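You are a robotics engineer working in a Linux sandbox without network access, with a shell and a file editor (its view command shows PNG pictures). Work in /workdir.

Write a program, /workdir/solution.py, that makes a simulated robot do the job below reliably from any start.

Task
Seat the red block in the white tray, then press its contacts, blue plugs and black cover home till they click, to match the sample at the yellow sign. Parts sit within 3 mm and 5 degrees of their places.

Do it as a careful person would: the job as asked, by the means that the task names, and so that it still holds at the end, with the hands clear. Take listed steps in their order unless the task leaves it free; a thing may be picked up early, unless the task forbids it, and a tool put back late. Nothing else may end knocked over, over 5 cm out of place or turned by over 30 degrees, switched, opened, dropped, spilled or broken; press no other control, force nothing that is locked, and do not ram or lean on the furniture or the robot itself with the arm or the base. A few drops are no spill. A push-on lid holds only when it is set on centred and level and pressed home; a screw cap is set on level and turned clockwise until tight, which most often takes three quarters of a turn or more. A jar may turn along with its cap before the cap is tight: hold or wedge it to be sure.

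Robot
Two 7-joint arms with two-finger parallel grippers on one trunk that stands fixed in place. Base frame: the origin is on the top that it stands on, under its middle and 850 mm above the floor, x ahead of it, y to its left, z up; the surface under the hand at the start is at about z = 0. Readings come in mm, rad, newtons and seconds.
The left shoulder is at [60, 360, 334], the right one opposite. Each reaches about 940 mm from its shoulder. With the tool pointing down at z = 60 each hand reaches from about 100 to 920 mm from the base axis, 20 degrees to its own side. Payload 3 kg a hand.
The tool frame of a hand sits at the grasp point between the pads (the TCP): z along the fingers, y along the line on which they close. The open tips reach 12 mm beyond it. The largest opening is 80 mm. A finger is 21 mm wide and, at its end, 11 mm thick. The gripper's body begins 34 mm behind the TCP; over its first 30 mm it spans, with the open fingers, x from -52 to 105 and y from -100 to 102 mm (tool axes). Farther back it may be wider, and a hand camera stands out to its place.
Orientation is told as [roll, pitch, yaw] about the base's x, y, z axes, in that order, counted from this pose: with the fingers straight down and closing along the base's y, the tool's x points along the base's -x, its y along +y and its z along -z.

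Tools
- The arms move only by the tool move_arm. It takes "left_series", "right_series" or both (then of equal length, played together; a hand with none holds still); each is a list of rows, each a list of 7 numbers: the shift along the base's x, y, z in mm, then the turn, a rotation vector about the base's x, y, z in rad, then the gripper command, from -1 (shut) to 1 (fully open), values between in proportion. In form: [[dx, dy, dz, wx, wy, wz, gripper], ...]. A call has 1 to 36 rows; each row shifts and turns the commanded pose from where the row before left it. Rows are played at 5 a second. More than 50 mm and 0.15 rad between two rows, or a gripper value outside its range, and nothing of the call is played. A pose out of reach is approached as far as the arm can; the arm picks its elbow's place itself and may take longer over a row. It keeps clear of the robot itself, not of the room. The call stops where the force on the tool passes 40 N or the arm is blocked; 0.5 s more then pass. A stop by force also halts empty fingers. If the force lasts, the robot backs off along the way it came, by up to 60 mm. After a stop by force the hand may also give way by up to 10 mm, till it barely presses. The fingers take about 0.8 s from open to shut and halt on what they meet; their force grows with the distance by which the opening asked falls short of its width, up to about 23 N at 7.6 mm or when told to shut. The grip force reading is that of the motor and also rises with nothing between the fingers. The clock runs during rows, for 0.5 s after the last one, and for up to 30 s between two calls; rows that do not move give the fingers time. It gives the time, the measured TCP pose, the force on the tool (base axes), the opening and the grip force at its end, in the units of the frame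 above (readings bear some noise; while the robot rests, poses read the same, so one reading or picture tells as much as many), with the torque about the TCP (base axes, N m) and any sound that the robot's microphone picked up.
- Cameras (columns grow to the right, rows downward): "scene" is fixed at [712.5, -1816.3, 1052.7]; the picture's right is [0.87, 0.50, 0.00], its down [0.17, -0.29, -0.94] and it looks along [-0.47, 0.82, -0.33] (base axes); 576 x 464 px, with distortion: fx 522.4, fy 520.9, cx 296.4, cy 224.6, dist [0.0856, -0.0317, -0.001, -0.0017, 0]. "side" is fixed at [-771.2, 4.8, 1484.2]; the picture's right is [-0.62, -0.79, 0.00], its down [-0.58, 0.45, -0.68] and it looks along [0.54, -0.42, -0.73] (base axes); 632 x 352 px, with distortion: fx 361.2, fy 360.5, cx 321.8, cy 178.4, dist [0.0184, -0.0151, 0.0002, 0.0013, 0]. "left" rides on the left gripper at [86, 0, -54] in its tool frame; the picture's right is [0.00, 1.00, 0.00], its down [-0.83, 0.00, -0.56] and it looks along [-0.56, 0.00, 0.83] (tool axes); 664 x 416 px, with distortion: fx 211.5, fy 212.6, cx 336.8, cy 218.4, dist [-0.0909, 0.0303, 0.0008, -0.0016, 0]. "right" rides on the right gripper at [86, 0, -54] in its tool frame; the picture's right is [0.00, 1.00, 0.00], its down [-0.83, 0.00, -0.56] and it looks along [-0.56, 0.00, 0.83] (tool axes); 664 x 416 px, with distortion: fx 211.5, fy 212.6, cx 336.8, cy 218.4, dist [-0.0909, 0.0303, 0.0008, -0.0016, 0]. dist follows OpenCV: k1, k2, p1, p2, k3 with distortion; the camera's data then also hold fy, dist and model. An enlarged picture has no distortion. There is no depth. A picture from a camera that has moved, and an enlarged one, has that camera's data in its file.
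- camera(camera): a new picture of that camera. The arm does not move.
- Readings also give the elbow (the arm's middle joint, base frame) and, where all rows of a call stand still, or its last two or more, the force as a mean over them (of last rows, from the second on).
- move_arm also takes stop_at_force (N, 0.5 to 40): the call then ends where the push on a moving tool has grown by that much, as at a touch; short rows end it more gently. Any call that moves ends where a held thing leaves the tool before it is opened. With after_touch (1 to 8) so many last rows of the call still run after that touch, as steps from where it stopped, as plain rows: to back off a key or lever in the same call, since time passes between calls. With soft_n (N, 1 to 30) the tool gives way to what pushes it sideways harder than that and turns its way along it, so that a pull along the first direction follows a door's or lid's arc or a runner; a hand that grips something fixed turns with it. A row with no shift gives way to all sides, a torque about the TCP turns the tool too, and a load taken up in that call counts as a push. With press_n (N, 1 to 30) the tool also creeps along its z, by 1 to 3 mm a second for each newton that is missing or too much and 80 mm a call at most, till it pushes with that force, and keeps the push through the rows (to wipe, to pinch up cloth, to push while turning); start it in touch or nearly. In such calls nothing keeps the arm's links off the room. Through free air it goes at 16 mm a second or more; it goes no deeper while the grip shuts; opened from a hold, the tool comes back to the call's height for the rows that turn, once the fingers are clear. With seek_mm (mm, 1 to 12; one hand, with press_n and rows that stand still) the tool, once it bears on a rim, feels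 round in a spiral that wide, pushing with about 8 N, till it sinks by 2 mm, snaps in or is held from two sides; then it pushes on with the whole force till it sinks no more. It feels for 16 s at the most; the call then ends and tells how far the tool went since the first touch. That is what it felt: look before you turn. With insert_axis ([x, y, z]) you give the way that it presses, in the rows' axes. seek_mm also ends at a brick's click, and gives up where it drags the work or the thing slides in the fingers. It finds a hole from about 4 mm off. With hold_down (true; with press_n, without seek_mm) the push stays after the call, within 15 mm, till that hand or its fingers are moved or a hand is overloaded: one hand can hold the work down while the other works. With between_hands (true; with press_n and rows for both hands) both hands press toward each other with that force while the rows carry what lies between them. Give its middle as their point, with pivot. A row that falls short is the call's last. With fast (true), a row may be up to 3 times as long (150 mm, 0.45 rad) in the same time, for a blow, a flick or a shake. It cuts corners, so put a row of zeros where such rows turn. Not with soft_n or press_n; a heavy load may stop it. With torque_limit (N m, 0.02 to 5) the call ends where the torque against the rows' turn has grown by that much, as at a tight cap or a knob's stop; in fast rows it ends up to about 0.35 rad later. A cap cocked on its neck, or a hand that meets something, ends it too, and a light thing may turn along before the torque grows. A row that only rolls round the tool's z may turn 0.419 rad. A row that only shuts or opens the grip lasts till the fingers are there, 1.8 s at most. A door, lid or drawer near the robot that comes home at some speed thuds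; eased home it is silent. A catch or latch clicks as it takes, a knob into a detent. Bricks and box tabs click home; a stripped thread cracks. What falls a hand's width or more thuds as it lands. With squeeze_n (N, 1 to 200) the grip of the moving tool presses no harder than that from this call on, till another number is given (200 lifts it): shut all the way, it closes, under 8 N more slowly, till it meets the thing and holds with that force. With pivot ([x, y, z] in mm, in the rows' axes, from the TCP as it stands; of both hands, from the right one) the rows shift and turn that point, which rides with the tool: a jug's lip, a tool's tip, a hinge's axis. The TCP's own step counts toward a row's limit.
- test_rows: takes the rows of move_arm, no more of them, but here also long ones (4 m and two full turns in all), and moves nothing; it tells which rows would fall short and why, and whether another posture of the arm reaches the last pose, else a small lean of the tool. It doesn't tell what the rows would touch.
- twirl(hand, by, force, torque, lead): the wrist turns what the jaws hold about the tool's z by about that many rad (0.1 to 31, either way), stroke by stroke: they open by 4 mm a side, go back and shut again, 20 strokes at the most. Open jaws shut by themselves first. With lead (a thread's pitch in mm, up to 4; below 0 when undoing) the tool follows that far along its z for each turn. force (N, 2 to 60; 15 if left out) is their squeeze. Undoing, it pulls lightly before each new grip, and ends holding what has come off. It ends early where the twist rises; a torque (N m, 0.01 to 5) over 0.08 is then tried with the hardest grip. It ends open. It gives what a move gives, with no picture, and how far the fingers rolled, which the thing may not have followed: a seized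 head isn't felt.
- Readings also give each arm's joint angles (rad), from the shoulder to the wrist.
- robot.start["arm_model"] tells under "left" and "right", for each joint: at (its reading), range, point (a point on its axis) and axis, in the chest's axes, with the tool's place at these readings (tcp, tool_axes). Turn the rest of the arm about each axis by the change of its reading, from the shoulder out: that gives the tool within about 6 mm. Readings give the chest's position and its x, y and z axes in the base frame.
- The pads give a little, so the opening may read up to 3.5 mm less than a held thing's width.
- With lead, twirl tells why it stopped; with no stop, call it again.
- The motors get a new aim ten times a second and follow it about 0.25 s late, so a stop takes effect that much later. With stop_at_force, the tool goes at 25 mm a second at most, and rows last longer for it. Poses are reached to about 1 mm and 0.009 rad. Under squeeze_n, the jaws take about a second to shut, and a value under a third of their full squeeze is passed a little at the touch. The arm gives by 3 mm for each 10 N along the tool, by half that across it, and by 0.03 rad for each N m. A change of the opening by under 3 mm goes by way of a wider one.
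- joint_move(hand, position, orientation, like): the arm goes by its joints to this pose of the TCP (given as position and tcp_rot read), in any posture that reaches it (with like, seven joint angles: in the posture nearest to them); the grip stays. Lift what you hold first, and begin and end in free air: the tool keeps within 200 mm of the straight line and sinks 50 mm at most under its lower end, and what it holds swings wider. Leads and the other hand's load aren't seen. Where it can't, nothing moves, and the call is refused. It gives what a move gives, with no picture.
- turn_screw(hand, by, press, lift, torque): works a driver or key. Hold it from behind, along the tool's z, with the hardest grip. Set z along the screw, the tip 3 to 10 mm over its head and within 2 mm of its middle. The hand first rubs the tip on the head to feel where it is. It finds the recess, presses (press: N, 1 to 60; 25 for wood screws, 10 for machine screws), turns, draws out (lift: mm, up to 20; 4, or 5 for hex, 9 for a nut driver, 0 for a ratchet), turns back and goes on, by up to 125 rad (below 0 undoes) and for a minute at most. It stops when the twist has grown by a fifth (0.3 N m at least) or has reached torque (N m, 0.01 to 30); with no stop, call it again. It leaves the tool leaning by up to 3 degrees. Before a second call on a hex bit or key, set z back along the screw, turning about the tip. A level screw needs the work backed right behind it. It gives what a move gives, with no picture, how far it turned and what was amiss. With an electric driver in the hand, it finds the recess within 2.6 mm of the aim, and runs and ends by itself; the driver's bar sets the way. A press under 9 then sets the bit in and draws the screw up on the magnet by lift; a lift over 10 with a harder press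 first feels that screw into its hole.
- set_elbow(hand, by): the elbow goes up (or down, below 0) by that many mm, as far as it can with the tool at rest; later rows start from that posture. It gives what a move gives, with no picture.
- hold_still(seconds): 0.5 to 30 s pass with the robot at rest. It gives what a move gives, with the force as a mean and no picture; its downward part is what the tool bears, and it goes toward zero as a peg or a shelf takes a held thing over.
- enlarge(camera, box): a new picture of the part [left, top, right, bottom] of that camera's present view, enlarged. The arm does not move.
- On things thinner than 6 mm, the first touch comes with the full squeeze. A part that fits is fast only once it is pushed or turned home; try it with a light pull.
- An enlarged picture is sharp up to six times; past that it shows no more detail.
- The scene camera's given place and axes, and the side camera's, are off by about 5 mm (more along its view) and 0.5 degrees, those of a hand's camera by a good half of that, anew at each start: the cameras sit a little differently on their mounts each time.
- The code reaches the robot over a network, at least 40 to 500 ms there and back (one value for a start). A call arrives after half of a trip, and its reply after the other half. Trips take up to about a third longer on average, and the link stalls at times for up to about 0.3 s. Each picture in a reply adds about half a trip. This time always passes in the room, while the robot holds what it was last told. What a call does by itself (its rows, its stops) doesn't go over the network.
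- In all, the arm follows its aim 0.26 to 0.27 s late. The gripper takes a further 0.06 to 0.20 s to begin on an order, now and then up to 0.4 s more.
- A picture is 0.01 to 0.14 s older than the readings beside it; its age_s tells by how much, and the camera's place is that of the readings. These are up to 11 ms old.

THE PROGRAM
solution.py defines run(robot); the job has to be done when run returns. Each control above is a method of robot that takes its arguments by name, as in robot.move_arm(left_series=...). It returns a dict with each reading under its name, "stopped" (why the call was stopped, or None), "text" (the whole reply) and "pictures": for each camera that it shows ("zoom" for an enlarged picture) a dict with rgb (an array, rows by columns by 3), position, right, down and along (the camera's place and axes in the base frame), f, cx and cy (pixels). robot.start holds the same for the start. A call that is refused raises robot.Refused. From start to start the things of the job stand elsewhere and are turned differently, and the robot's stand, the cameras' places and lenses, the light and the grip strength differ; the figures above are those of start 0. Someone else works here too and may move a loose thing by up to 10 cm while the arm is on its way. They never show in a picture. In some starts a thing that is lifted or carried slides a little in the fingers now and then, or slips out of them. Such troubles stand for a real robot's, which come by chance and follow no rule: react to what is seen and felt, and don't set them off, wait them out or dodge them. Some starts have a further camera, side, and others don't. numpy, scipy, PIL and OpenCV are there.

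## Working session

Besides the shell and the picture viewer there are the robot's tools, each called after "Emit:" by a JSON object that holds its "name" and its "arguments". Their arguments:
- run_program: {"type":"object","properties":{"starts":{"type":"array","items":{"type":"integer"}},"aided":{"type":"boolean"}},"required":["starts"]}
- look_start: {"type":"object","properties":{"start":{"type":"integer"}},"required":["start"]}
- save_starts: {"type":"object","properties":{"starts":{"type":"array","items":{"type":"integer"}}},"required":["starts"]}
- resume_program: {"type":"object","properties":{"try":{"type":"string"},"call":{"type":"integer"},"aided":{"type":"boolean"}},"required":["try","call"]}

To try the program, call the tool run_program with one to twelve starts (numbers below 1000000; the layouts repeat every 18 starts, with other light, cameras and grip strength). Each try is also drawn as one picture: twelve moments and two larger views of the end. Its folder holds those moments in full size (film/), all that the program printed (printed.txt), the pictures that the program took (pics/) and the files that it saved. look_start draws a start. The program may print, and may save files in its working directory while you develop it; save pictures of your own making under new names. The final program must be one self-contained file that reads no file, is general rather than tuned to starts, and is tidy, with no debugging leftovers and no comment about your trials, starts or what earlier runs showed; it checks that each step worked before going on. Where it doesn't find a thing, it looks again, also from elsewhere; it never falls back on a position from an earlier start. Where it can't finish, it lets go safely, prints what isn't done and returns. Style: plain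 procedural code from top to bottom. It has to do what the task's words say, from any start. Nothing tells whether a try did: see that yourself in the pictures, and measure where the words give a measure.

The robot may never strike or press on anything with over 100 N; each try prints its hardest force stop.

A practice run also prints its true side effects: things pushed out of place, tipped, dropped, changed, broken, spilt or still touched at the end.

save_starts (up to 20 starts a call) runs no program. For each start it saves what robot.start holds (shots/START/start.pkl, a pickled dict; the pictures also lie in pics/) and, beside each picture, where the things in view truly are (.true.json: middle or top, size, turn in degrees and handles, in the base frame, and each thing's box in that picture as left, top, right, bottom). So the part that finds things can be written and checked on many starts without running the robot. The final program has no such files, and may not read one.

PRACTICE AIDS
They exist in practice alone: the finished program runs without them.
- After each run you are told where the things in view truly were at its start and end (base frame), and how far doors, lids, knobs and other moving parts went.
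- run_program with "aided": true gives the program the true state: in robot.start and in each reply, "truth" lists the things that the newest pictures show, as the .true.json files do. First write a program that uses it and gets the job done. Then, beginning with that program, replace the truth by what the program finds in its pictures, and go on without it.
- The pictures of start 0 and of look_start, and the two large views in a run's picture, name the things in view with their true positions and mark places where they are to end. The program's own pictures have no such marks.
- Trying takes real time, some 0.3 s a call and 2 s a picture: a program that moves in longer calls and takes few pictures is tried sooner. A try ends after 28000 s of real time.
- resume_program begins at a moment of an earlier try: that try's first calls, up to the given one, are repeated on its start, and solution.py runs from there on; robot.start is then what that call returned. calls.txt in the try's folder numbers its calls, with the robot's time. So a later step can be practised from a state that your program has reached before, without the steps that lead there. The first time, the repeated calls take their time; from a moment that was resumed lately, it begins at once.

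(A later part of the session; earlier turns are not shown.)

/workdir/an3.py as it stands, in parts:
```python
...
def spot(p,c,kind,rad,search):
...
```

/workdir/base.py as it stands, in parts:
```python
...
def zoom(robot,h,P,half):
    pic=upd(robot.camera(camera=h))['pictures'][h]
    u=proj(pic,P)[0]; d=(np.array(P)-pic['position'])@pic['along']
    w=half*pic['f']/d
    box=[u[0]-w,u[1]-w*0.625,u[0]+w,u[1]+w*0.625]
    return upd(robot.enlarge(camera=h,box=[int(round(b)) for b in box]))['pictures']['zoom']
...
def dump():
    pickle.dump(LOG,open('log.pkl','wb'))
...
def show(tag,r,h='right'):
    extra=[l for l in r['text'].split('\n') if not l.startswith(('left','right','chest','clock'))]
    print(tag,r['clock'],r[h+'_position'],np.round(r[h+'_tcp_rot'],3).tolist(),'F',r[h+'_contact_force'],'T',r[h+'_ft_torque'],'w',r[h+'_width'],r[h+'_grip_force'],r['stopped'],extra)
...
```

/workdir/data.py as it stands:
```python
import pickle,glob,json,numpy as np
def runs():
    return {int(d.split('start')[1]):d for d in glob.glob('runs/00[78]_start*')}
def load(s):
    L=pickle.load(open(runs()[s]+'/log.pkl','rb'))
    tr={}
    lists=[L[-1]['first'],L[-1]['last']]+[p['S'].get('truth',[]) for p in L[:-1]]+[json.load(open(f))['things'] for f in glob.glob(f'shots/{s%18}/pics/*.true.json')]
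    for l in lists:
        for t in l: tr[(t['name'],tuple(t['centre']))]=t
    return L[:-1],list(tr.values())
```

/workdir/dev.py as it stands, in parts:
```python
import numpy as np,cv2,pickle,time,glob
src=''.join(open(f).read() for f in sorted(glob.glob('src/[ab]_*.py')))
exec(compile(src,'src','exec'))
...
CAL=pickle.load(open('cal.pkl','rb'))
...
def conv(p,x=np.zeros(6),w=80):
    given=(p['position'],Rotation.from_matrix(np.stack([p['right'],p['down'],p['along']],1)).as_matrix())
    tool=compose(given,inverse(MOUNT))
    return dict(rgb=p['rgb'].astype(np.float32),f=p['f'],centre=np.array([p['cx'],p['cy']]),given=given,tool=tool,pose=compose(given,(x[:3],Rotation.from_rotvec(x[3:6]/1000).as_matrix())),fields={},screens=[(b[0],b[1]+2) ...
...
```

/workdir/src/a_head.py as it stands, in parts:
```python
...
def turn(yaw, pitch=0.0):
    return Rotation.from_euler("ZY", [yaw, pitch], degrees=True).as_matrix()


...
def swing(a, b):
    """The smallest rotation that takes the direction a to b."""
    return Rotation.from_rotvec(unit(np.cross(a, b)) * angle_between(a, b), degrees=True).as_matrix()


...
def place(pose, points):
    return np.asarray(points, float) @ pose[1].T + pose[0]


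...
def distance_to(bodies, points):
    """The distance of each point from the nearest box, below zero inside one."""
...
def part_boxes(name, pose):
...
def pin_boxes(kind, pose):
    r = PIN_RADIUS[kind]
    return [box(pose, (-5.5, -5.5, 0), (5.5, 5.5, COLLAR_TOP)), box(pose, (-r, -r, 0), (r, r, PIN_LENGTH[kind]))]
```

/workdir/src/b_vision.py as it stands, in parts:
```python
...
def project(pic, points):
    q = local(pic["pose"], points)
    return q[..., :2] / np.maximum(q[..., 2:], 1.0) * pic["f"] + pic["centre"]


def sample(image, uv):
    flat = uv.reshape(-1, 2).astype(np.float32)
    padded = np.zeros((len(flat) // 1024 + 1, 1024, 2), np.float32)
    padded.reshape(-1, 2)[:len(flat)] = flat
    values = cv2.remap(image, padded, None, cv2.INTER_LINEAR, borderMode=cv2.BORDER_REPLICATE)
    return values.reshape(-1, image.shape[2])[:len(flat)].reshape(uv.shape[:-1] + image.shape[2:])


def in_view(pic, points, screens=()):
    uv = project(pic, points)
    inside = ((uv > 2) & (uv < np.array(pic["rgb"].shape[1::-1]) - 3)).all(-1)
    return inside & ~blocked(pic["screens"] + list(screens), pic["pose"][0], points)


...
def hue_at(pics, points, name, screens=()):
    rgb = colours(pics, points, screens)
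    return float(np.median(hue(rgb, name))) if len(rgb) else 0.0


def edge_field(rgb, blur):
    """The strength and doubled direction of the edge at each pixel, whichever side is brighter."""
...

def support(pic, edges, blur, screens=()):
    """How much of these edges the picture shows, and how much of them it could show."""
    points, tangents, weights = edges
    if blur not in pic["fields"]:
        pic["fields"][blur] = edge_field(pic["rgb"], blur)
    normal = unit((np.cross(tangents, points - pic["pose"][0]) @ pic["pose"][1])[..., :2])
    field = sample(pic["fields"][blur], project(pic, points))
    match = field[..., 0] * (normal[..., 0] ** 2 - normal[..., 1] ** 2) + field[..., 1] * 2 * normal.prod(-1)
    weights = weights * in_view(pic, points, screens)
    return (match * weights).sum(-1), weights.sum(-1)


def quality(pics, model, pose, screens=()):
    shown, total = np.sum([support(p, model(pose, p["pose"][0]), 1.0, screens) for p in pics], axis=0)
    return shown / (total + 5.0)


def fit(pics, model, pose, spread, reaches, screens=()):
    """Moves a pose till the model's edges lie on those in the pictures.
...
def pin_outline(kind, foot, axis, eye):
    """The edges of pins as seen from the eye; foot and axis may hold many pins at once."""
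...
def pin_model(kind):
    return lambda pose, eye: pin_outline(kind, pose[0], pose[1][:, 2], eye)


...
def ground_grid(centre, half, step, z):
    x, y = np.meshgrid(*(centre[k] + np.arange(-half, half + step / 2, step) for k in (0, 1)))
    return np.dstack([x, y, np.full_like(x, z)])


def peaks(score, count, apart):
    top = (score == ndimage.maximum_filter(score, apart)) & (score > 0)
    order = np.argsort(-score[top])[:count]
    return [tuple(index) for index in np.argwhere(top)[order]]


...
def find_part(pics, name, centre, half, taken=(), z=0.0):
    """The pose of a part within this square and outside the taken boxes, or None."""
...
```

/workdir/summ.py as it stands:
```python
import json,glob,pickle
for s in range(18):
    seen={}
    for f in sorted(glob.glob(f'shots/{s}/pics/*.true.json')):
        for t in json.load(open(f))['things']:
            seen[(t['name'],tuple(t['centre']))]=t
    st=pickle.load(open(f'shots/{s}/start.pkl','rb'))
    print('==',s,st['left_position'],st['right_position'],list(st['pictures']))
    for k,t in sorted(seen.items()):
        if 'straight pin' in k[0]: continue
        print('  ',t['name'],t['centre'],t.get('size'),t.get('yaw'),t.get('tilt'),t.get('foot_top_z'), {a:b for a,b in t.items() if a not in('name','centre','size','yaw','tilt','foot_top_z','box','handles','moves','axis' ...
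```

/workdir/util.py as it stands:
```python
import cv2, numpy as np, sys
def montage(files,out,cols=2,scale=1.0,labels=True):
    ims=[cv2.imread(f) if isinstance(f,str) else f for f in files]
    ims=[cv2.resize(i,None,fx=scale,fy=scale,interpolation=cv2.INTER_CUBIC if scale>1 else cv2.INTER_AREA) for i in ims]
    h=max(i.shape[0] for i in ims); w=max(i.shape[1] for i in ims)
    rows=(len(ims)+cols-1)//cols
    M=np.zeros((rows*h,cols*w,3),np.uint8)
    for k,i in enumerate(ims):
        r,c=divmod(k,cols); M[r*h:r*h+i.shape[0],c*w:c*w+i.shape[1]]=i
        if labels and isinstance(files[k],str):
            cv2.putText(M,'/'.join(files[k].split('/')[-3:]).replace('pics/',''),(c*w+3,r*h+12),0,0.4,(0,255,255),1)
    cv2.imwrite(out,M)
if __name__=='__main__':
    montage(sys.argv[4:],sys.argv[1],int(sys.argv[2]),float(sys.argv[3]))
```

```bash
cd /workdir && python3 summ.py | head -150; cat > /tmp/v.py <<'E'
import sys; sys.path.insert(0,'/workdir')
from dev import *
L,tr=load(3)
montage([p['rgb'][...,::-1].copy() for p in L if p['tag'] in('over','wide0','wide1','wide2','sample','tile0')][:6],'/tmp/m.png',2,1.0)
E
rm -f /tmp/m.png; python3 /tmp/v.py
```

```text
== 0 [539.8, 233.1, 334.9] [614.5, -263.8, 333.2] ['scene', 'right', 'left', 'side']
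   backlight button [653.0, -455.0, 34.0] None None None None 
   black cover [306.0, 226.0, 10.0] [111.0, 50.0, 20.0] -55.0 0 [0.0, 20.0] 
   gold contact [323.0, -94.0, 21.0] [12.0, 12.0, 42.0] 111.0 0 [0.0, 42.0] 
   hopper lid [539.0, -470.0, 140.0] None None None None 
   red block [563.0, -60.0, 12.0] [104.0, 50.0, 24.0] -141.0 0 [0.0, 24.0] 
   silver contact [401.0, -129.0, 21.0] [12.0, 12.0, 42.0] 100.0 0 [0.0, 42.0] 
   silver contact [414.0, -81.0, 25.0] [12.0, 12.0, 42.0] 135.0 0 [4.0, 46.0] 
   silver contact [478.0, -161.0, 21.0] [12.0, 12.0, 42.0] 143.0 0 [0.0, 42.0] 
   silver contact [505.0, -178.0, 21.0] [12.0, 12.0, 42.0] 174.0 0 [0.0, 42.0] 
   white tray [415.0, 71.0, 12.0] [140.0, 84.0, 24.0] -27.0 0 [0.0, 24.0] 
== 1 [560.1, 150.6, 298.0] [483.8, -282.8, 305.7] ['scene', 'right', 'left', 'side']
   backlight button [653.0, -455.0, 34.0] None None None None 
   black cover [332.0, 140.0, 10.0] [111.0, 50.0, 20.0] -135.0 0 [0.0, 20.0] 
   blue plug [264.0, 0.0, 19.0] [12.0, 12.0, 38.0] -1.0 0 [0.0, 38.0] 
   contact rack [357.0, -25.0, 10.0] [256.0, 30.0, 20.0] 135.0 0 [0.0, 20.0] 
   gold contact [331.0, 66.0, 21.0] [12.0, 12.0, 42.0] -34.0 0 [0.0, 42.0] 
   gold contact [388.0, 56.0, 21.0] [12.0, 12.0, 42.0] -79.0 0 [0.0, 42.0] 
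   hopper lid [539.0, -470.0, 140.0] None None None None 
   red block [571.0, -137.0, 12.0] [104.0, 50.0, 24.0] -131.0 0 [0.0, 24.0] 
   silver contact [283.0, -126.0, 21.0] [12.0, 12.0, 42.0] 35.0 0 [0.0, 42.0] 
   silver contact [310.0, -26.0, 21.0] [12.0, 12.0, 42.0] 38.0 0 [0.0, 42.0] 
   silver contact [379.0, -122.0, 21.0] [12.0, 12.0, 42.0] 56.0 0 [0.0, 42.0] 
   silver contact [436.0, -154.0, 21.0] [12.0, 12.0, 42.0] -136.0 0 [0.0, 42.0] 
   white tray [491.0, -1.0, 12.0] [140.0, 84.0, 24.0] 114.0 0 [0.0, 24.0] 
== 2 [594.1, 240.1, 289.2] [589.5, -203.9, 257.2] ['scene', 'right', 'left', 'side']
   backlight button [653.0, -455.0, 34.0] None None None None 
   black cover [336.0, 127.0, 10.0] [111.0, 50.0, 20.0] -133.0 0 [0.0, 20.0] 
   blue plug [183.0, 77.0, 19.0] [12.0, 12.0, 38.0] -86.0 0 [0.0, 38.0] 
   blue plug [211.0, -24.0, 19.0] [12.0, 12.0, 38.0] -158.0 0 [0.0, 38.0] 
   contact rack [357.0, -25.0, 10.0] [256.0, 30.0, 20.0] 135.0 0 [0.0, 20.0] 
   gold contact [277.0, -85.0, 21.0] [12.0, 12.0, 42.0] 133.0 0 [0.0, 42.0] 
   gold contact [356.0, -89.0, 21.0] [12.0, 12.0, 42.0] 135.0 0 [0.0, 42.0] 
   hopper lid [539.0, -470.0, 140.0] None None None None 
   red block [592.0, -177.0, 12.0] [104.0, 50.0, 24.0] -95.0 0 [0.0, 24.0] 
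   silver contact [364.0, 23.0, 21.0] [12.0, 12.0, 42.0] 28.0 0 [0.0, 42.0] 
   silver contact [407.0, -145.0, 21.0] [12.0, 12.0, 42.0] -12.0 0 [0.0, 42.0] 
   silver contact [447.0, -168.0, 21.0] [12.0, 12.0, 42.0] -50.0 0 [0.0, 42.0] 
   silver contact [528.0, -90.0, 21.0] [12.0, 12.0, 42.0] -160.0 0 [0.0, 42.0] 
   white tray [450.0, 45.0, 12.0] [140.0, 84.0, 24.0] -54.0 0 [0.0, 24.0] 
== 3 [512.9, 257.4, 346.9] [634.9, -272.8, 248.7] ['scene', 'right', 'left', 'side']
   backlight button [653.0, -455.0, 34.0] None None None None 
   black cover [348.0, 129.0, 10.0] [111.0, 50.0, 20.0] -135.0 0 [0.0, 20.0] 
   blue plug [290.0, 56.0, 19.0] [12.0, 12.0, 38.0] -87.0 0 [0.0, 38.0] 
   blue plug [333.0, 198.0, 19.0] [12.0, 12.0, 38.0] 163.0 0 [0.0, 38.0] 
   contact rack [397.0, -72.0, 10.0] [256.0, 30.0, 20.0] 138.0 0 [0.0, 20.0] 
   gold contact [373.0, -80.0, 24.0] [12.0, 12.0, 42.0] -155.0 9 [2.0, 46.0] 
   gold contact [504.0, -35.0, 21.0] [12.0, 12.0, 42.0] -54.0 0 [0.0, 42.0] 
   hopper lid [539.0, -470.0, 140.0] None None None None 
   red block [569.0, -93.0, 12.0] [104.0, 50.0, 24.0] 81.0 0 [0.0, 24.0] 
   silver contact [222.0, -30.0, 21.0] [12.0, 12.0, 42.0] -116.0 0 [0.0, 42.0] 
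   silver contact [371.0, -142.0, 21.0] [12.0, 12.0, 42.0] 174.0 0 [0.0, 42.0] 
   silver contact [407.0, -162.0, 21.0] [12.0, 12.0, 42.0] 88.0 0 [0.0, 42.0] 
   silver contact [454.0, -44.0, 21.0] [12.0, 12.0, 42.0] -135.0 0 [0.0, 42.0] 
   white tray [448.0, 63.0, 12.0] [140.0, 84.0, 24.0] 141.0 0 [0.0, 24.0] 
== 4 [573.8, -4.4, 286.9] [339.1, -507.5, 337.3] ['scene', 'right', 'left', 'side']
   backlight button [140.0, -683.0, 34.0] None None None None 
   black cover [362.0, -63.0, 10.0] [111.0, 50.0, 20.0] 27.0 0 [0.0, 20.0] 
   blue plug [170.0, -12.0, 19.0] [12.0, 12.0, 38.0] -164.0 0 [0.0, 38.0] 
   blue plug [194.0, -92.0, 19.0] [12.0, 12.0, 38.0] 66.0 0 [0.0, 38.0] 
   gold contact [149.0, -70.0, 21.0] [12.0, 12.0, 42.0] 9.0 0 [0.0, 42.0] 
   gold contact [267.0, -115.0, 21.0] [12.0, 12.0, 42.0] 86.0 0 [0.0, 42.0] 
   red block [346.0, -447.0, 12.0] [104.0, 50.0, 24.0] 77.0 0 [0.0, 24.0] 
   silver contact [176.0, -261.0, 21.0] [12.0, 12.0, 42.0] 126.0 0 [0.0, 42.0] 
   silver contact [183.0, -163.0, 6.0] [12.0, 12.0, 42.0] -94.0 95 [-5.0, 16.0] 
   silver contact [250.0, -343.0, 21.0] [12.0, 12.0, 42.0] -62.0 0 [0.0, 42.0] 
   silver contact [394.0, -351.0, 21.0] [12.0, 12.0, 42.0] -26.0 0 [0.0, 42.0] 
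   white tray [350.0, -232.0, 12.0] [140.0, 84.0, 24.0] 167.0 0 [0.0, 24.0] 
== 5 [538.7, 268.1, 305.2] [467.8, -240.3, 251.9] ['scene', 'right', 'left', 'side']
   backlight button [653.0, -455.0, 34.0] None None None None 
   black cover [343.0, 138.0, 10.0] [111.0, 50.0, 20.0] -124.0 0 [0.0, 20.0] 
   blue plug [177.0, -5.0, 19.0] [12.0, 12.0, 38.0] 88.0 0 [0.0, 38.0] 
   blue plug [254.0, -81.0, 19.0] [12.0, 12.0, 38.0] -124.0 0 [0.0, 38.0] 
   contact rack [357.0, -25.0, 10.0] [256.0, 30.0, 20.0] 135.0 0 [0.0, 20.0] 
   gold contact [357.0, 56.0, 21.0] [12.0, 12.0, 42.0] -123.0 0 [0.0, 42.0] 
   gold contact [392.0, 32.0, 21.0] [12.0, 12.0, 42.0] -87.0 0 [0.0, 42.0] 
   hopper lid [539.0, -470.0, 140.0] None None None None 
   red block [574.0, -87.0, 12.0] [104.0, 50.0, 24.0] 4.0 0 [0.0, 24.0] 
   silver contact [300.0, -79.0, 21.0] [12.0, 12.0, 42.0] 57.0 0 [0.0, 42.0] 
   silver contact [358.0, -185.0, 21.0] [12.0, 12.0, 42.0] 128.0 0 [0.0, 42.0] 
   silver contact [377.0, -134.0, 21.0] [12.0, 12.0, 42.0] -173.0 0 [0.0, 42.0] 
   silver contact [438.0, -13.0, 21.0] [12.0, 12.0, 42.0] -102.0 0 [0.0, 42.0] 
   white tray [465.0, 61.0, 12.0] [140.0, 84.0, 24.0] 132.0 0 [0.0, 24.0] 
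== 6 [553.8, 204.0, 334.8] [565.2, -308.7, 252.4] ['scene', 'right', 'left', 'side']
   backlight button [653.0, -455.0, 34.0] None None None None 
   bent pin [419.0, -556.0, 110.0] [12.0, 5.0, 2.0] 45.0 0 [109.0, 111.0] 
   black cover [338.0, 121.0, 10.0] [111.0, 50.0, 20.0] -125.0 0 [0.0, 20.0] 
   gold contact [334.0, -85.0, 21.0] [12.0, 12.0, 42.0] 11.0 0 [0.0, 42.0] 
   hopper lid [539.0, -470.0, 140.0] None None None None 
   red block [558.0, -118.0, 12.0] [104.0, 50.0, 24.0] -121.0 0 [0.0, 24.0] 
   silver contact [244.0, -97.0, 21.0] [12.0, 12.0, 42.0] 31.0 0 [0.0, 42.0] 
   silver contact [356.0, -174.0, 21.0] [12.0, 12.0, 42.0] 145.0 0 [0.0, 42.0] 
   silver contact [432.0, -179.0, 21.0] [12.0, 12.0, 42.0] -151.0 0 [0.0, 42.0] 
   silver contact [516.0, -56.0, 21.0] [12.0, 12.0, 42.0] -82.0 0 [0.0, 42.0] 
   white tray [434.0, 26.0, 12.0] [140.0, 84.0, 24.0] 134.0 0 [0.0, 24.0] 
== 7 [655.1, 148.6, 259.8] [450.3, -251.0, 278.1] ['scene', 'right', 'left', 'side']
   backlight button [688.0, -490.0, 34.0] None None None None 
   black cover [355.0, 130.0, 10.0] [111.0, 50.0, 20.0] 75.0 0 [0.0, 20.0] 
   blue plug [232.0, 10.0, 19.0] [12.0, 12.0, 38.0] 96.0 0 [0.0, 38.0] 
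   blue plug [378.0, 50.0, 19.0] [12.0, 12.0, 38.0] -143.0 0 [0.0, 38.0] 
   contact rack [392.0, -60.0, 10.0] [256.0, 30.0, 20.0] 135.0 0 [0.0, 20.0] 
   gold contact [328.0, -57.0, 21.0] [12.0, 12.0, 42.0] 160.0 0 [0.0, 42.0] 
   gold contact [441.0, -60.0, 21.0] [12.0, 12.0, 42.0] -73.0 0 [0.0, 42.0] 
   hopper lid [574.0, -505.0, 140.0] None None None None 
   red block [635.0, -147.0, 12.0] [104.0, 50.0, 24.0] 13.0 0 [0.0, 24.0] 
   silver contact [284.0, -91.0, 21.0] [12.0, 12.0, 42.0] -110.0 0 [0.0, 42.0] 
   silver contact [406.0, -139.0, 21.0] [12.0, 12.0, 42.0] 75.0 0 [0.0, 42.0] 
   silver contact [459.0, -191.0, 21.0] [12.0, 12.0, 42.0] -90.0 0 [0.0, 42.0] 
   silver contact [483.0, -95.0, 21.0] [12.0, 12.0, 42.0] 18.0 0 [0.0, 42.0] 
   white tray [524.0, -23.0, 12.0] [140.0, 84.0, 24.0] 122.0 0 [0.0, 24.0] 
== 8 [616.8, 266.0, 249.7] [504.9, -275.8, 308.1] ['scene', 'right', 'left', 'side']
   backlight button [688.0, -420.0, 34.0] None None None None 
   black cover [350.0, 222.0, 10.0] [111.0, 50.0, 20.0] 123.0 0 [0.0, 20.0] 
   blue plug [324.0, -16.0, 19.0] [12.0, 12.0, 38.0] -74.0 0 [0.0, 38.0] 
   blue plug [386.0, 120.0, 19.0] [12.0, 12.0, 38.0] -151.0 0 [0.0, 38.0] 
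   contact rack [392.0, 11.0, 10.0] [256.0, 30.0, 20.0] 135.0 0 [0.0, 20.0] 
   gold contact [330.0, -106.0, 21.0] [12.0, 12.0, 42.0] 122.0 0 [0.0, 42.0] 
   gold contact [355.0, 100.0, 21.0] [12.0, 12.0, 42.0] -110.0 0 [0.0, 42.0] 
   hopper lid [574.0, -434.0, 140.0] None None None None 
   red block [594.0, -57.0, 12.0] [104.0, 50.0, 24.0] -81.0 0 [0.0, 24.0] 
   silver contact [449.0, 22.0, 21.0] [12.0, 12.0, 42.0] 10.0 0 [0.0, 42.0] 
   silver contact [463.0, -120.0, 21.0] [12.0, 12.0, 42.0] -15.0 0 [0.0, 42.0] 
   silver contact [539.0, -159.0, 21.0] [12.0, 12.0, 42.0] 14.0 0 [0.0, 42.0] 
   silver contact [548.0, -118.0, 21.0] [12.0, 12.0, 42.0] -48.0 0 [0.0, 42.0] 
   white tray [499.0, 71.0, 12.0] [140.0, 84.0, 24.0] 135.0 0 [0.0, 24.0] 
== 9 [638.0, 264.0, 260.8] [611.3, -305.7, 244.3] ['scene', 'right', 'left', 'side']
   backlight button [688.0, -420.0, 34.0] None None None None 
   bent pin [455.0, -521.0, 110.0] [12.0, 5.0, 2.0] 45.0 0 [109.0, 111.0] 
   black cover [383.0, 217.0, 10.0] [111.0, 50.0, 20.0] -46.0 0 [0.0, 20.0] 
   blue plug [257.0, 38.0, 19.0] [12.0, 12.0, 38.0] 78.0 0 [0.0, 38.0] 
   gold contact [382.0, -67.0, 21.0] [12.0, 12.0, 42.0] 33.0 0 [0.0, 42.0] 
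   hopper lid [574.0, -434.0, 140.0] None None None None 
   red block [571.0, -37.0, 12.0] [104.0, 50.0, 24.0] -136.0 0 [0.0, 24.0] 
   silver contact [330.0, -94.0, 21.0] [12.0, 12.0, 42.0] 50.0 0 [0.0, 42.0] 
   silver contact [406.0, -93.0, 21.0] [12.0, 12.0, 42.0] 111.0 0 [0.0, 42.0] 
   silver contact [408.0, -139.0, 21.0] [12.0, 12.0, 42.0] -84.0 0 [0.0, 42.0] 
   silver contact [452.0, -119.0, 21.0] [12.0, 12.0, 42.0] 159.0 0 [0.0, 42.0] 
   white tray [469.0, 75.0, 12.0] [140.0, 84.0, 24.0] 146.0 0 [0.0, 24.0] 
== 10 [607.3, 251.0, 276.6] [489.4, -222.9, 272.9] ['scene', 'right', 'left', 'side']
   backlight button [653.0, -455.0, 34.0] None None None None 
   black cover [363.0, 144.0, 10.0] [111.0, 50.0, 20.0] -126.0 0 [0.0, 20.0] 
   blue plug [213.0, 66.0, 19.0] [12.0, 12.0, 38.0] -165.0 0 [0.0, 38.0] 
   blue plug [407.0, 55.0, 19.0] [12.0, 12.0, 38.0] 84.0 0 [0.0, 38.0] 
   contact rack [357.0, -25.0, 10.0] [256.0, 30.0, 20.0] 135.0 0 [0.0, 20.0] 
   gold contact [346.0, -13.0, 25.0] [12.0, 12.0, 42.0] 135.0 0 [4.0, 46.0] 
   gold contact [435.0, 79.0, 21.0] [12.0, 12.0, 42.0] -137.0 0 [0.0, 42.0] 
   hopper lid [539.0, -470.0, 140.0] None None None None 
   red block [578.0, -119.0, 12.0] [104.0, 50.0, 24.0] 100.0 0 [0.0, 24.0] 
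   silver contact [308.0, -50.0, 21.0] [12.0, 12.0, 42.0] 41.0 0 [0.0, 42.0] 
   silver contact [328.0, -112.0, 21.0] [12.0, 12.0, 42.0] 160.0 0 [0.0, 42.0] Exception ignored on flushing sys.stdout:
BrokenPipeError: [Errno 32] Broken pipe
```

View /tmp/m.png

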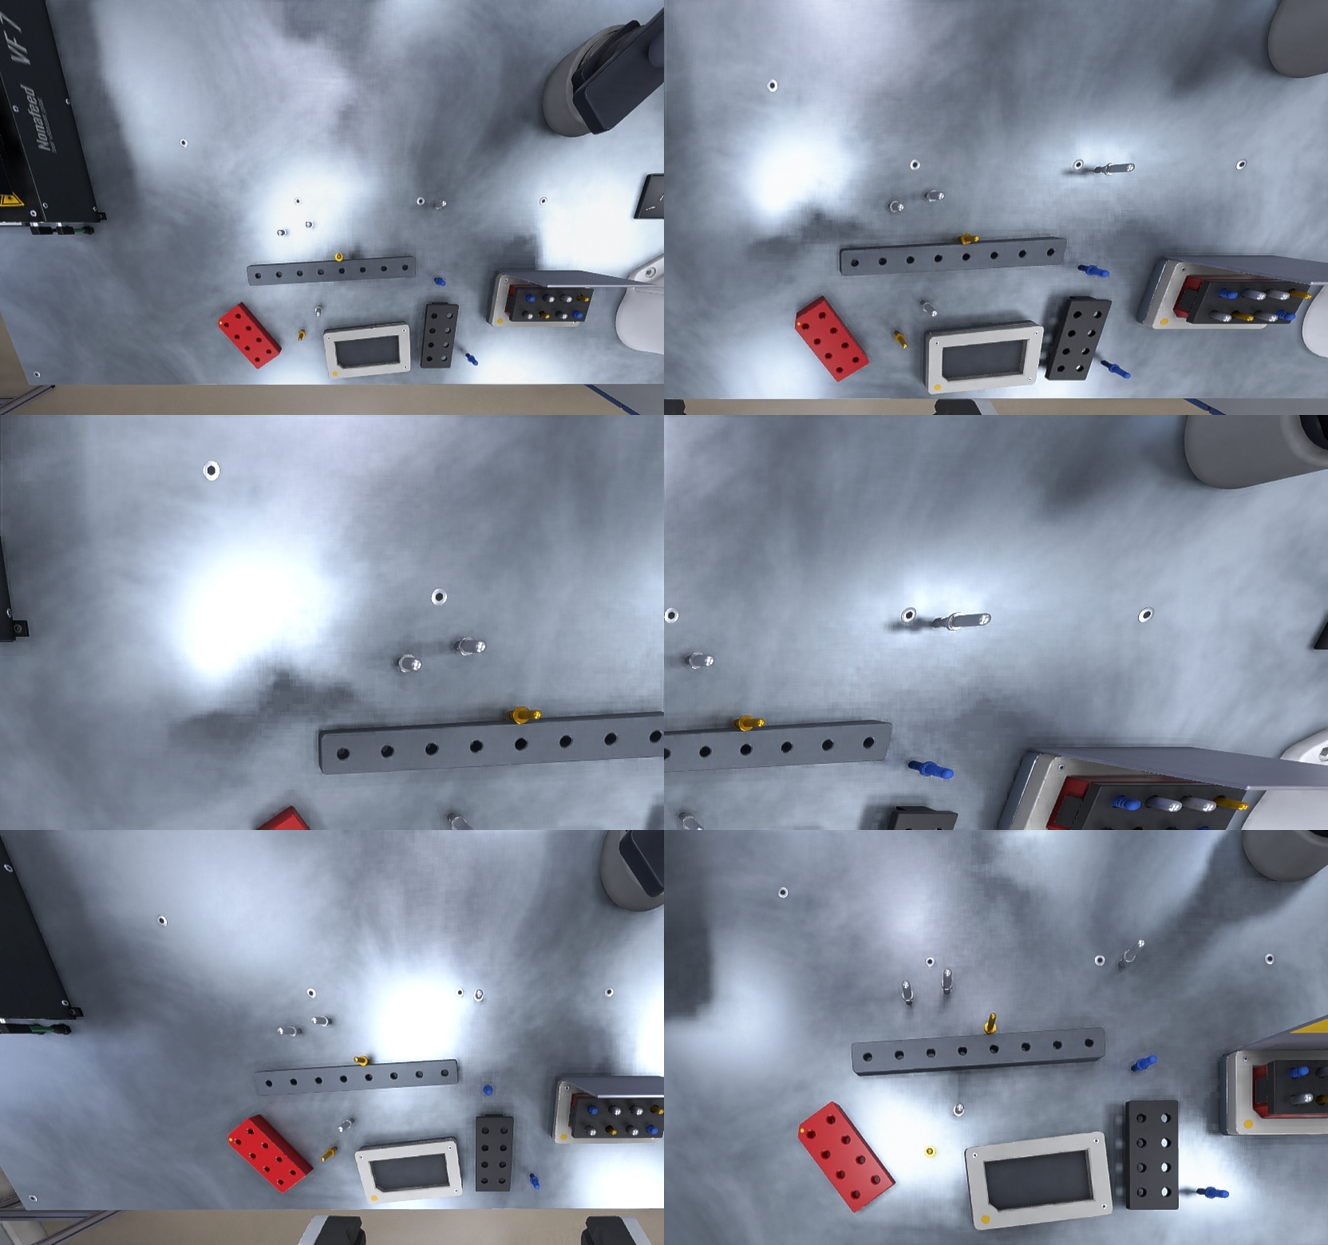

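```bash
cd /workdir && cat > src/c_pins.py <<'E'


def pin_kind(pics, pose, screens=()):
    points = place(pose, [[0, 0, h] for h in np.arange(20, 35, 2.0)])
    gold, blue = hue_at(pics, points, "gold", screens), hue_at(pics, points, "blue", screens)
    return "gold" if gold > 0.25 else "blue" if blue > 0.3 else "silver"


def is_lying(pose):
    return pose[1][2, 2] < 0.5


def pin_guesses(pics, centre, half, taken, lying, count):
    """Places on the table where all pictures show edges at the heights of a pin."""
    grid = ground_grid(centre, half, 2.0, 0.0)
    heights = (5.0,) if lying else (8.0, 17.0, 26.0, 36.0)
    total, views = np.zeros(grid.shape[:2]), np.zeros(grid.shape[:2])
    for pic in pics:
        scale = pic["f"] / np.linalg.norm(pic["pose"][0] - grid[len(grid) // 2, len(grid) // 2])
        strength = np.linalg.norm(edges_of(pic), axis=-1)
        strength = cv2.GaussianBlur(strength, (0, 0), 2.5 * scale)[..., None]
        coarse = in_view(pic, grid[::3, ::3] + heights[-1] / 2 * EZ, taken)
        seen = ndimage.zoom(coarse, 3, order=0)[:len(grid), :len(grid)]
        total += seen * np.mean([np.log(sample(strength, project(pic, grid + h * EZ))[..., 0] + 0.05) for h in heights], 0)
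        views += seen
    score = np.exp((total - 1.0) / (views + 0.5)) * (views > 1) * (distance_to(taken, grid + 5 * EZ) > 1.5)
    return [grid[i, j] for i, j in peaks(score, count, 5)]


def settle_pin(pics, spot, lying, screens, reach=4.5):
    """The kind, pose and quality of the pin that fits best at this spot."""
    if lying:
        axes = np.array([turn(a, -3.0) @ EX for a in range(0, 360, 10)])
        shifts = np.array([(-h, s, 5.0) for h in np.arange(6, 37, 3.0) for s in (-3, -1.5, 0, 1.5, 3)])
        feet = spot + shifts[:, :1] * axes[:, None] + shifts[:, 1:2] * np.cross(EZ, axes)[:, None] + shifts[:, 2:] * EZ
        feet, axes = feet.reshape(-1, 3), np.repeat(axes, len(shifts), 0)
    else:
        feet = ground_grid(spot, reach, 1.5, spot[2]).reshape(-1, 3)
        axes = np.tile(EZ, (len(feet), 1))
    shown, total = np.sum([support(p, pin_outline("silver", feet, axes, p["pose"][0]), 1.3, ()) for p in pics], axis=0)
    best = np.argmax(shown / (total + 5.0))
    pose = feet[best], swing(EZ, axes[best])
    for reaches in ((2, 1.5), (1, 1)):
        kind = pin_kind(pics, pose, screens)
        pose = fit(pics, pin_model(kind), pose, (3, 3, 3, 5, 5, 0.01) if lying else (3, 3, 1, 4, 4, 0.01), reaches, screens)
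    return kind, pose, quality(pics, pin_model(kind), pose, screens)


def find_pins(pics, centre, half, taken, slots=(), count=30):
    """All pins within this square, as (kind, pose, quality), the surest first."""
    spots = [(s, False) for s in list(slots) + pin_guesses(pics, centre, half, taken, False, count)]
    spots += [(s, True) for s in pin_guesses(pics, centre, half, taken, True, count // 3)]
    fits = [settle_pin(pics, spot, lying, taken) for spot, lying in spots]
    pins, screens = [], list(taken)
    for kind, pose, _ in sorted(fits, key=lambda f: -f[2]):
        score = quality(pics, pin_model(kind), pose, screens)
        if score > 0.15 and distance_to(screens[len(taken):], place(pose, [0, 0, 20])) > 3:
            pins.append((kind, pose, score))
            screens += [(b[0], b[1] + 1.0) for b in pin_boxes(kind, pose)]
    return pins
E
python3 - <<'E'
s=open('/workdir/src/b_vision.py').read()
s=s.replace('''def support(pic, edges, blur, screens=()):
    """How much of these edges the picture shows, and how much of them it could show."""
    points, tangents, weights = edges
    if blur not in pic["fields"]:
        pic["fields"][blur] = edge_field(pic["rgb"], blur)
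''','''def edges_of(pic, blur=1.0):
    if blur not in pic["fields"]:
        pic["fields"][blur] = edge_field(pic["rgb"], blur)
    return pic["fields"][blur]


def support(pic, edges, blur, screens=()):
    """How much of these edges the picture shows, and how much of them it could show."""
    points, tangents, weights = edges
''').replace('sample(pic["fields"][blur], project','sample(edges_of(pic, blur), project')
open('/workdir/src/b_vision.py','w').write(s)
E
sed -i "s/src\/\[ab\]_/src\/[abc]_/" dev.py
cat > t2.py <<'E'
from dev import *
import sys
def parts(s,L):
    try: return pickle.load(open(f'/tmp/parts{s}.pkl','rb'))
    except Exception: pass
    pics=[conv(p,CAL[s]) for p in L if p['tag'].startswith('wide') or p['tag']=='over']; P={}; taken=[]
    for n in('sample','tray','block','cover','rack'):
        P[n]=find_part(pics,n,np.array([400,-80]),430,taken)
        if P[n] is not None: taken+=part_boxes(n,P[n])
    pickle.dump((P,taken),open(f'/tmp/parts{s}.pkl','wb')); return P,taken
if __name__=='__main__':
  for s in map(int,sys.argv[2:]):
    L,tr=load(s); P,taken=parts(s,L)
    pics=[conv(p,CAL[s]) for p in L if p['tag'][:4] in sys.argv[1]]
    T=[t for t in tr if t['name'].split()[-1] in('contact','plug')]
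    t0=time.time()
    pins=find_pins(pics,P['rack'][0],340,taken,place(P['rack'],[[x,0,4] for x in range(-112,113,32)]))
    out=f'{s:2d} {time.time()-t0:.0f}s '; used=set()
    for k,p,q in pins:
        c=place(p,[0,0,PIN_LENGTH[k]/2]); d=[np.linalg.norm(c-t['centre']) for t in T]; i=int(np.argmin(d))
        if d[i]<8: used.add(i); out+=f" {k[0]}{'' if T[i]['name'].startswith(k) else '!!'}{'L'*int(is_lying(p))}:{q:.2f}/{d[i]:.1f}"
        else: out+=f" [{k[0]}{'L'*int(is_lying(p))}:{q:.2f} {c[0]:.0f},{c[1]:.0f}]"
    print(out,'MISSED',[(t['name'],t['centre']) for i,t in enumerate(T) if i not in used],flush=True)
E
export OMP_NUM_THREADS=1 OPENBLAS_NUM_THREADS=1; (python3 t2.py wide 2 3 4 5 6 7 8 & python3 t2.py wide 9 10 11 12 13 16 18; wait)
```

```text
 2 12s  b:0.70/0.7 b:0.69/1.2 g:0.66/0.9 g:0.61/1.4 s:0.41/1.1 [s:0.37 438,-104] [sL:0.32 601,-375] [s:0.31 393,60] s:0.31/1.4 [s:0.29 414,-81] s:0.29/1.8 s:0.26/1.5 [s:0.25 574,-138] [s:0.21 155,154] [s:0.21 392,-58] [s:0.20 589,-363] [s:0.19 570,-186] [s:0.19 368,-36] [s:0.18 278,54] [s:0.17 299,31] MISSED []
 9 13s  b:0.71/2.1 b:0.68/2.3 g:0.62/1.3 g:0.61/2.5 s:0.41/1.1 s:0.36/0.9 [s:0.34 400,167] s:0.31/1.2 s:0.29/0.7 [s:0.28 471,-68] [s:0.28 425,-24] [s:0.26 309,90] [s:0.26 447,-46] [s:0.26 304,202] [s:0.25 384,183] [s:0.24 332,67] [s:0.22 400,-0] [s:0.21 354,45] [s:0.19 543,-32] [s:0.18 561,-14] [s:0.17 520,-60] [s:0.17 541,-73] [s:0.16 526,-49] [s:0.16 377,22] MISSED []
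 3 13s  b:0.63/2.0 b:0.63/3.4 [sL:0.58 308,96] g:0.53/1.4 g:0.37/2.8 s:0.36/2.3 [s:0.33 456,-128] [sL:0.33 543,-121] [s:0.32 432,-106] [s:0.31 408,-84] s:0.31/2.1 s:0.30/1.4 s:0.29/1.9 [s:0.28 391,139] [s:0.26 540,-129] [s:0.27 553,-56] [s:0.27 312,3] [s:0.24 545,-106] [s:0.26 384,-62] [s:0.25 327,76] [s:0.24 548,-79] [s:0.24 336,-18] [s:0.20 360,-40] [sL:0.17 224,-38] MISSED []
10 13s  b:0.67/4.1 g:0.63/1.7 b:0.60/2.0 g:0.57/3.0 [s:0.32 436,-105] [s:0.32 550,-83] [s:0.31 278,54] s:0.31/2.2 s:0.28/1.2 [s:0.27 322,11] s:0.26/1.7 [s:0.26 391,-58] [s:0.24 554,-108] [sL:0.23 331,106] [s:0.23 299,31] [s:0.22 561,-156] s:0.22/1.3 [s:0.21 368,-35] [s:0.20 557,-130] [sL:0.20 406,155] [s:0.19 157,162] [s:0.17 405,-88] MISSED []
 4 14s  b:0.67/1.7 g:0.64/2.2 g:0.61/3.1 b:0.60/2.4 sL:0.37/1.9 [s:0.34 232,-120] s:0.34/1.4 [s:0.32 339,-396] s:0.32/1.7 [s:0.31 326,-102] [s:0.29 325,-455] [sL:0.29 312,-79] [s:0.29 331,-431] [s:0.28 233,-151] [s:0.27 334,-415] [s:0.25 233,-215] [s:0.25 234,-280] [s:0.23 234,-247] [s:0.23 233,-182] [s:0.21 233,-54] [s:0.17 232,-88] [s:0.16 404,-73] [s:0.16 389,-81] MISSED [('silver contact', [394.0, -351.0, 21.0])]
11 14s  g:0.70/1.4 g:0.70/1.4 b:0.68/0.7 b:0.66/1.1 [sL:0.47 551,-143] s:0.45/1.4 s:0.43/1.1 s:0.38/0.6 [s:0.36 413,-80] s:0.33/0.6 [sL:0.32 558,-113] [s:0.31 278,54] [s:0.30 438,-103] [s:0.29 368,-35] [s:0.28 299,31] [s:0.26 346,-12] [s:0.20 387,157] [s:0.20 323,11] MISSED []
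 5 14s  b:0.67/0.3 b:0.66/0.6 g:0.65/1.2 g:0.62/0.8 s:0.39/0.9 [s:0.36 437,-104] [s:0.35 413,-80] s:0.33/1.3 [s:0.30 390,-57] [s:0.30 298,31] [s:0.30 344,-12] [s:0.28 525,-74] s:0.28/0.5 [sL:0.28 318,91] [s:0.27 320,9] [s:0.23 276,54] [s:0.25 415,62] [sL:0.23 591,-115] [s:0.22 367,-34] [s:0.22 156,156] [s:0.22 270,167] [sL:0.21 378,144] [s:0.20 398,81] [sL:0.17 390,-126] [s:0.15 337,83] s:0.15/5.3 [sL:0.16 370,-172] MISSED []
12 15s  b:0.50/2.4 b:0.49/5.5 g:0.46/1.8 g:0.44/3.4 [sL:0.35 529,-89] s:0.32/4.2 [sL:0.29 513,-113] [s:0.27 271,167] [s:0.26 529,-89] [s:0.26 499,-137] [s:0.24 395,150] [s:0.24 391,-60] [s:0.24 460,-8] [s:0.24 414,-83] [s:0.24 544,-72] [s:0.23 436,-107] s:0.22/1.7 s:0.22/2.5 [s:0.22 519,-152] [s:0.21 157,159] [s:0.20 368,-37] [s:0.18 346,-14] s:0.18/2.7 [s:0.18 491,-36] [sL:0.17 302,129] [s:0.15 301,33] MISSED []
 6 13s  b:0.71/1.1 b:0.71/1.2 g:0.70/1.0 g:0.69/0.6 s:0.48/1.0 s:0.44/1.2 s:0.43/0.9 s:0.35/0.9 [s:0.32 413,-82] [s:0.32 299,30] [s:0.30 278,53] [s:0.28 368,-37] [s:0.28 391,-60] [s:0.27 403,6] [s:0.27 322,9] [s:0.24 403,-88] [sL:0.23 520,-131] [s:0.21 438,-103] [s:0.21 537,-160] [s:0.21 348,-12] [s:0.20 558,-82] [s:0.16 271,163] [s:0.16 513,-154] MISSED []
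13 13s  b:0.74/0.7 g:0.68/1.1 b:0.67/1.1 g:0.65/0.7 [sL:0.48 559,-105] [sL:0.46 538,-160] s:0.44/0.6 s:0.41/0.4 [sL:0.24 548,-135] [s:0.35 390,-58] [s:0.34 438,-103] [s:0.30 388,46] [s:0.30 415,-80] [s:0.30 298,30] s:0.30/3.5 [s:0.28 321,10] [s:0.26 277,54] [s:0.27 367,-35] s:0.26/3.4 [s:0.25 270,166] [s:0.24 345,-12] [s:0.23 552,-119] [s:0.21 561,-96] [s:0.20 544,-143] [sL:0.17 358,-54] [sL:0.18 97,65] [s:0.16 523,-170] [s:0.16 346,85] [s:0.16 391,144] [sL:0.16 332,92] MISSED []
 7 13s  b:0.72/1.5 g:0.71/1.6 b:0.69/1.6 g:0.67/1.5 s:0.46/1.2 s:0.42/0.9 s:0.41/0.7 [s:0.37 448,-116] s:0.36/1.0 [sL:0.36 333,80] [s:0.35 472,-140] [sL:0.34 387,151] [s:0.34 333,-6] [s:0.29 402,-71] [s:0.29 424,-94] [s:0.29 356,-27] [s:0.25 584,-141] [s:0.24 378,-49] [s:0.19 311,18] [s:0.22 429,-131] [s:0.20 588,-164] [s:0.17 461,3] [sL:0.21 483,-82] [s:0.17 393,151] [s:0.18 416,-118] [s:0.15 349,67] [s:0.16 404,-107] MISSED []
16 13s  g:0.71/0.7 b:0.63/0.1 g:0.60/0.5 b:0.54/3.0 s:0.49/1.2 [sL:0.45 576,-22] [sL:0.33 606,-9] s:0.41/1.2 [sL:0.40 347,186] s:0.38/1.7 [s:0.33 361,175] [sL:0.15 380,192] [s:0.28 424,-25] [s:0.28 356,45] [s:0.28 549,-38] s:0.27/0.5 [s:0.25 332,67] [s:0.22 401,-2] [s:0.21 310,89] [s:0.20 447,-49] [s:0.20 469,-72] [sL:0.19 437,-307] [s:0.17 623,-0] [s:0.17 328,200] MISSED []
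 8 12s  b:0.67/2.7 b:0.65/1.2 g:0.63/1.0 g:0.62/2.4 s:0.45/1.9 [sL:0.44 577,-91] s:0.38/3.0 s:0.36/1.5 [s:0.34 427,-25] [s:0.34 449,-48] s:0.31/1.1 [s:0.30 335,66] [s:0.30 382,21] [s:0.30 306,200] [s:0.29 404,-1] [s:0.29 471,-70] [s:0.28 358,44] [s:0.26 313,88] [s:0.24 568,-22] [s:0.21 411,-24] [s:0.21 572,-69] [s:0.16 414,-44] [s:0.16 575,-91] [s:0.15 254,143] MISSED []
18 13s  b:0.72/1.1 b:0.70/1.3 g:0.70/1.8 g:0.69/0.8 s:0.54/1.7 s:0.52/1.1 s:0.45/1.3 [s:0.42 270,168] s:0.40/1.6 [s:0.31 321,7] [sL:0.31 525,-64] [sL:0.31 565,-32] [s:0.30 298,32] [s:0.29 367,-38] [s:0.28 389,-61] [s:0.28 343,-15] [s:0.25 275,55] [s:0.23 435,-105] [s:0.20 510,-80] [sL:0.18 428,-347] [s:0.18 323,171] [s:0.17 555,-42] [s:0.16 261,235] [sL:0.15 220,-58] MISSED []
```

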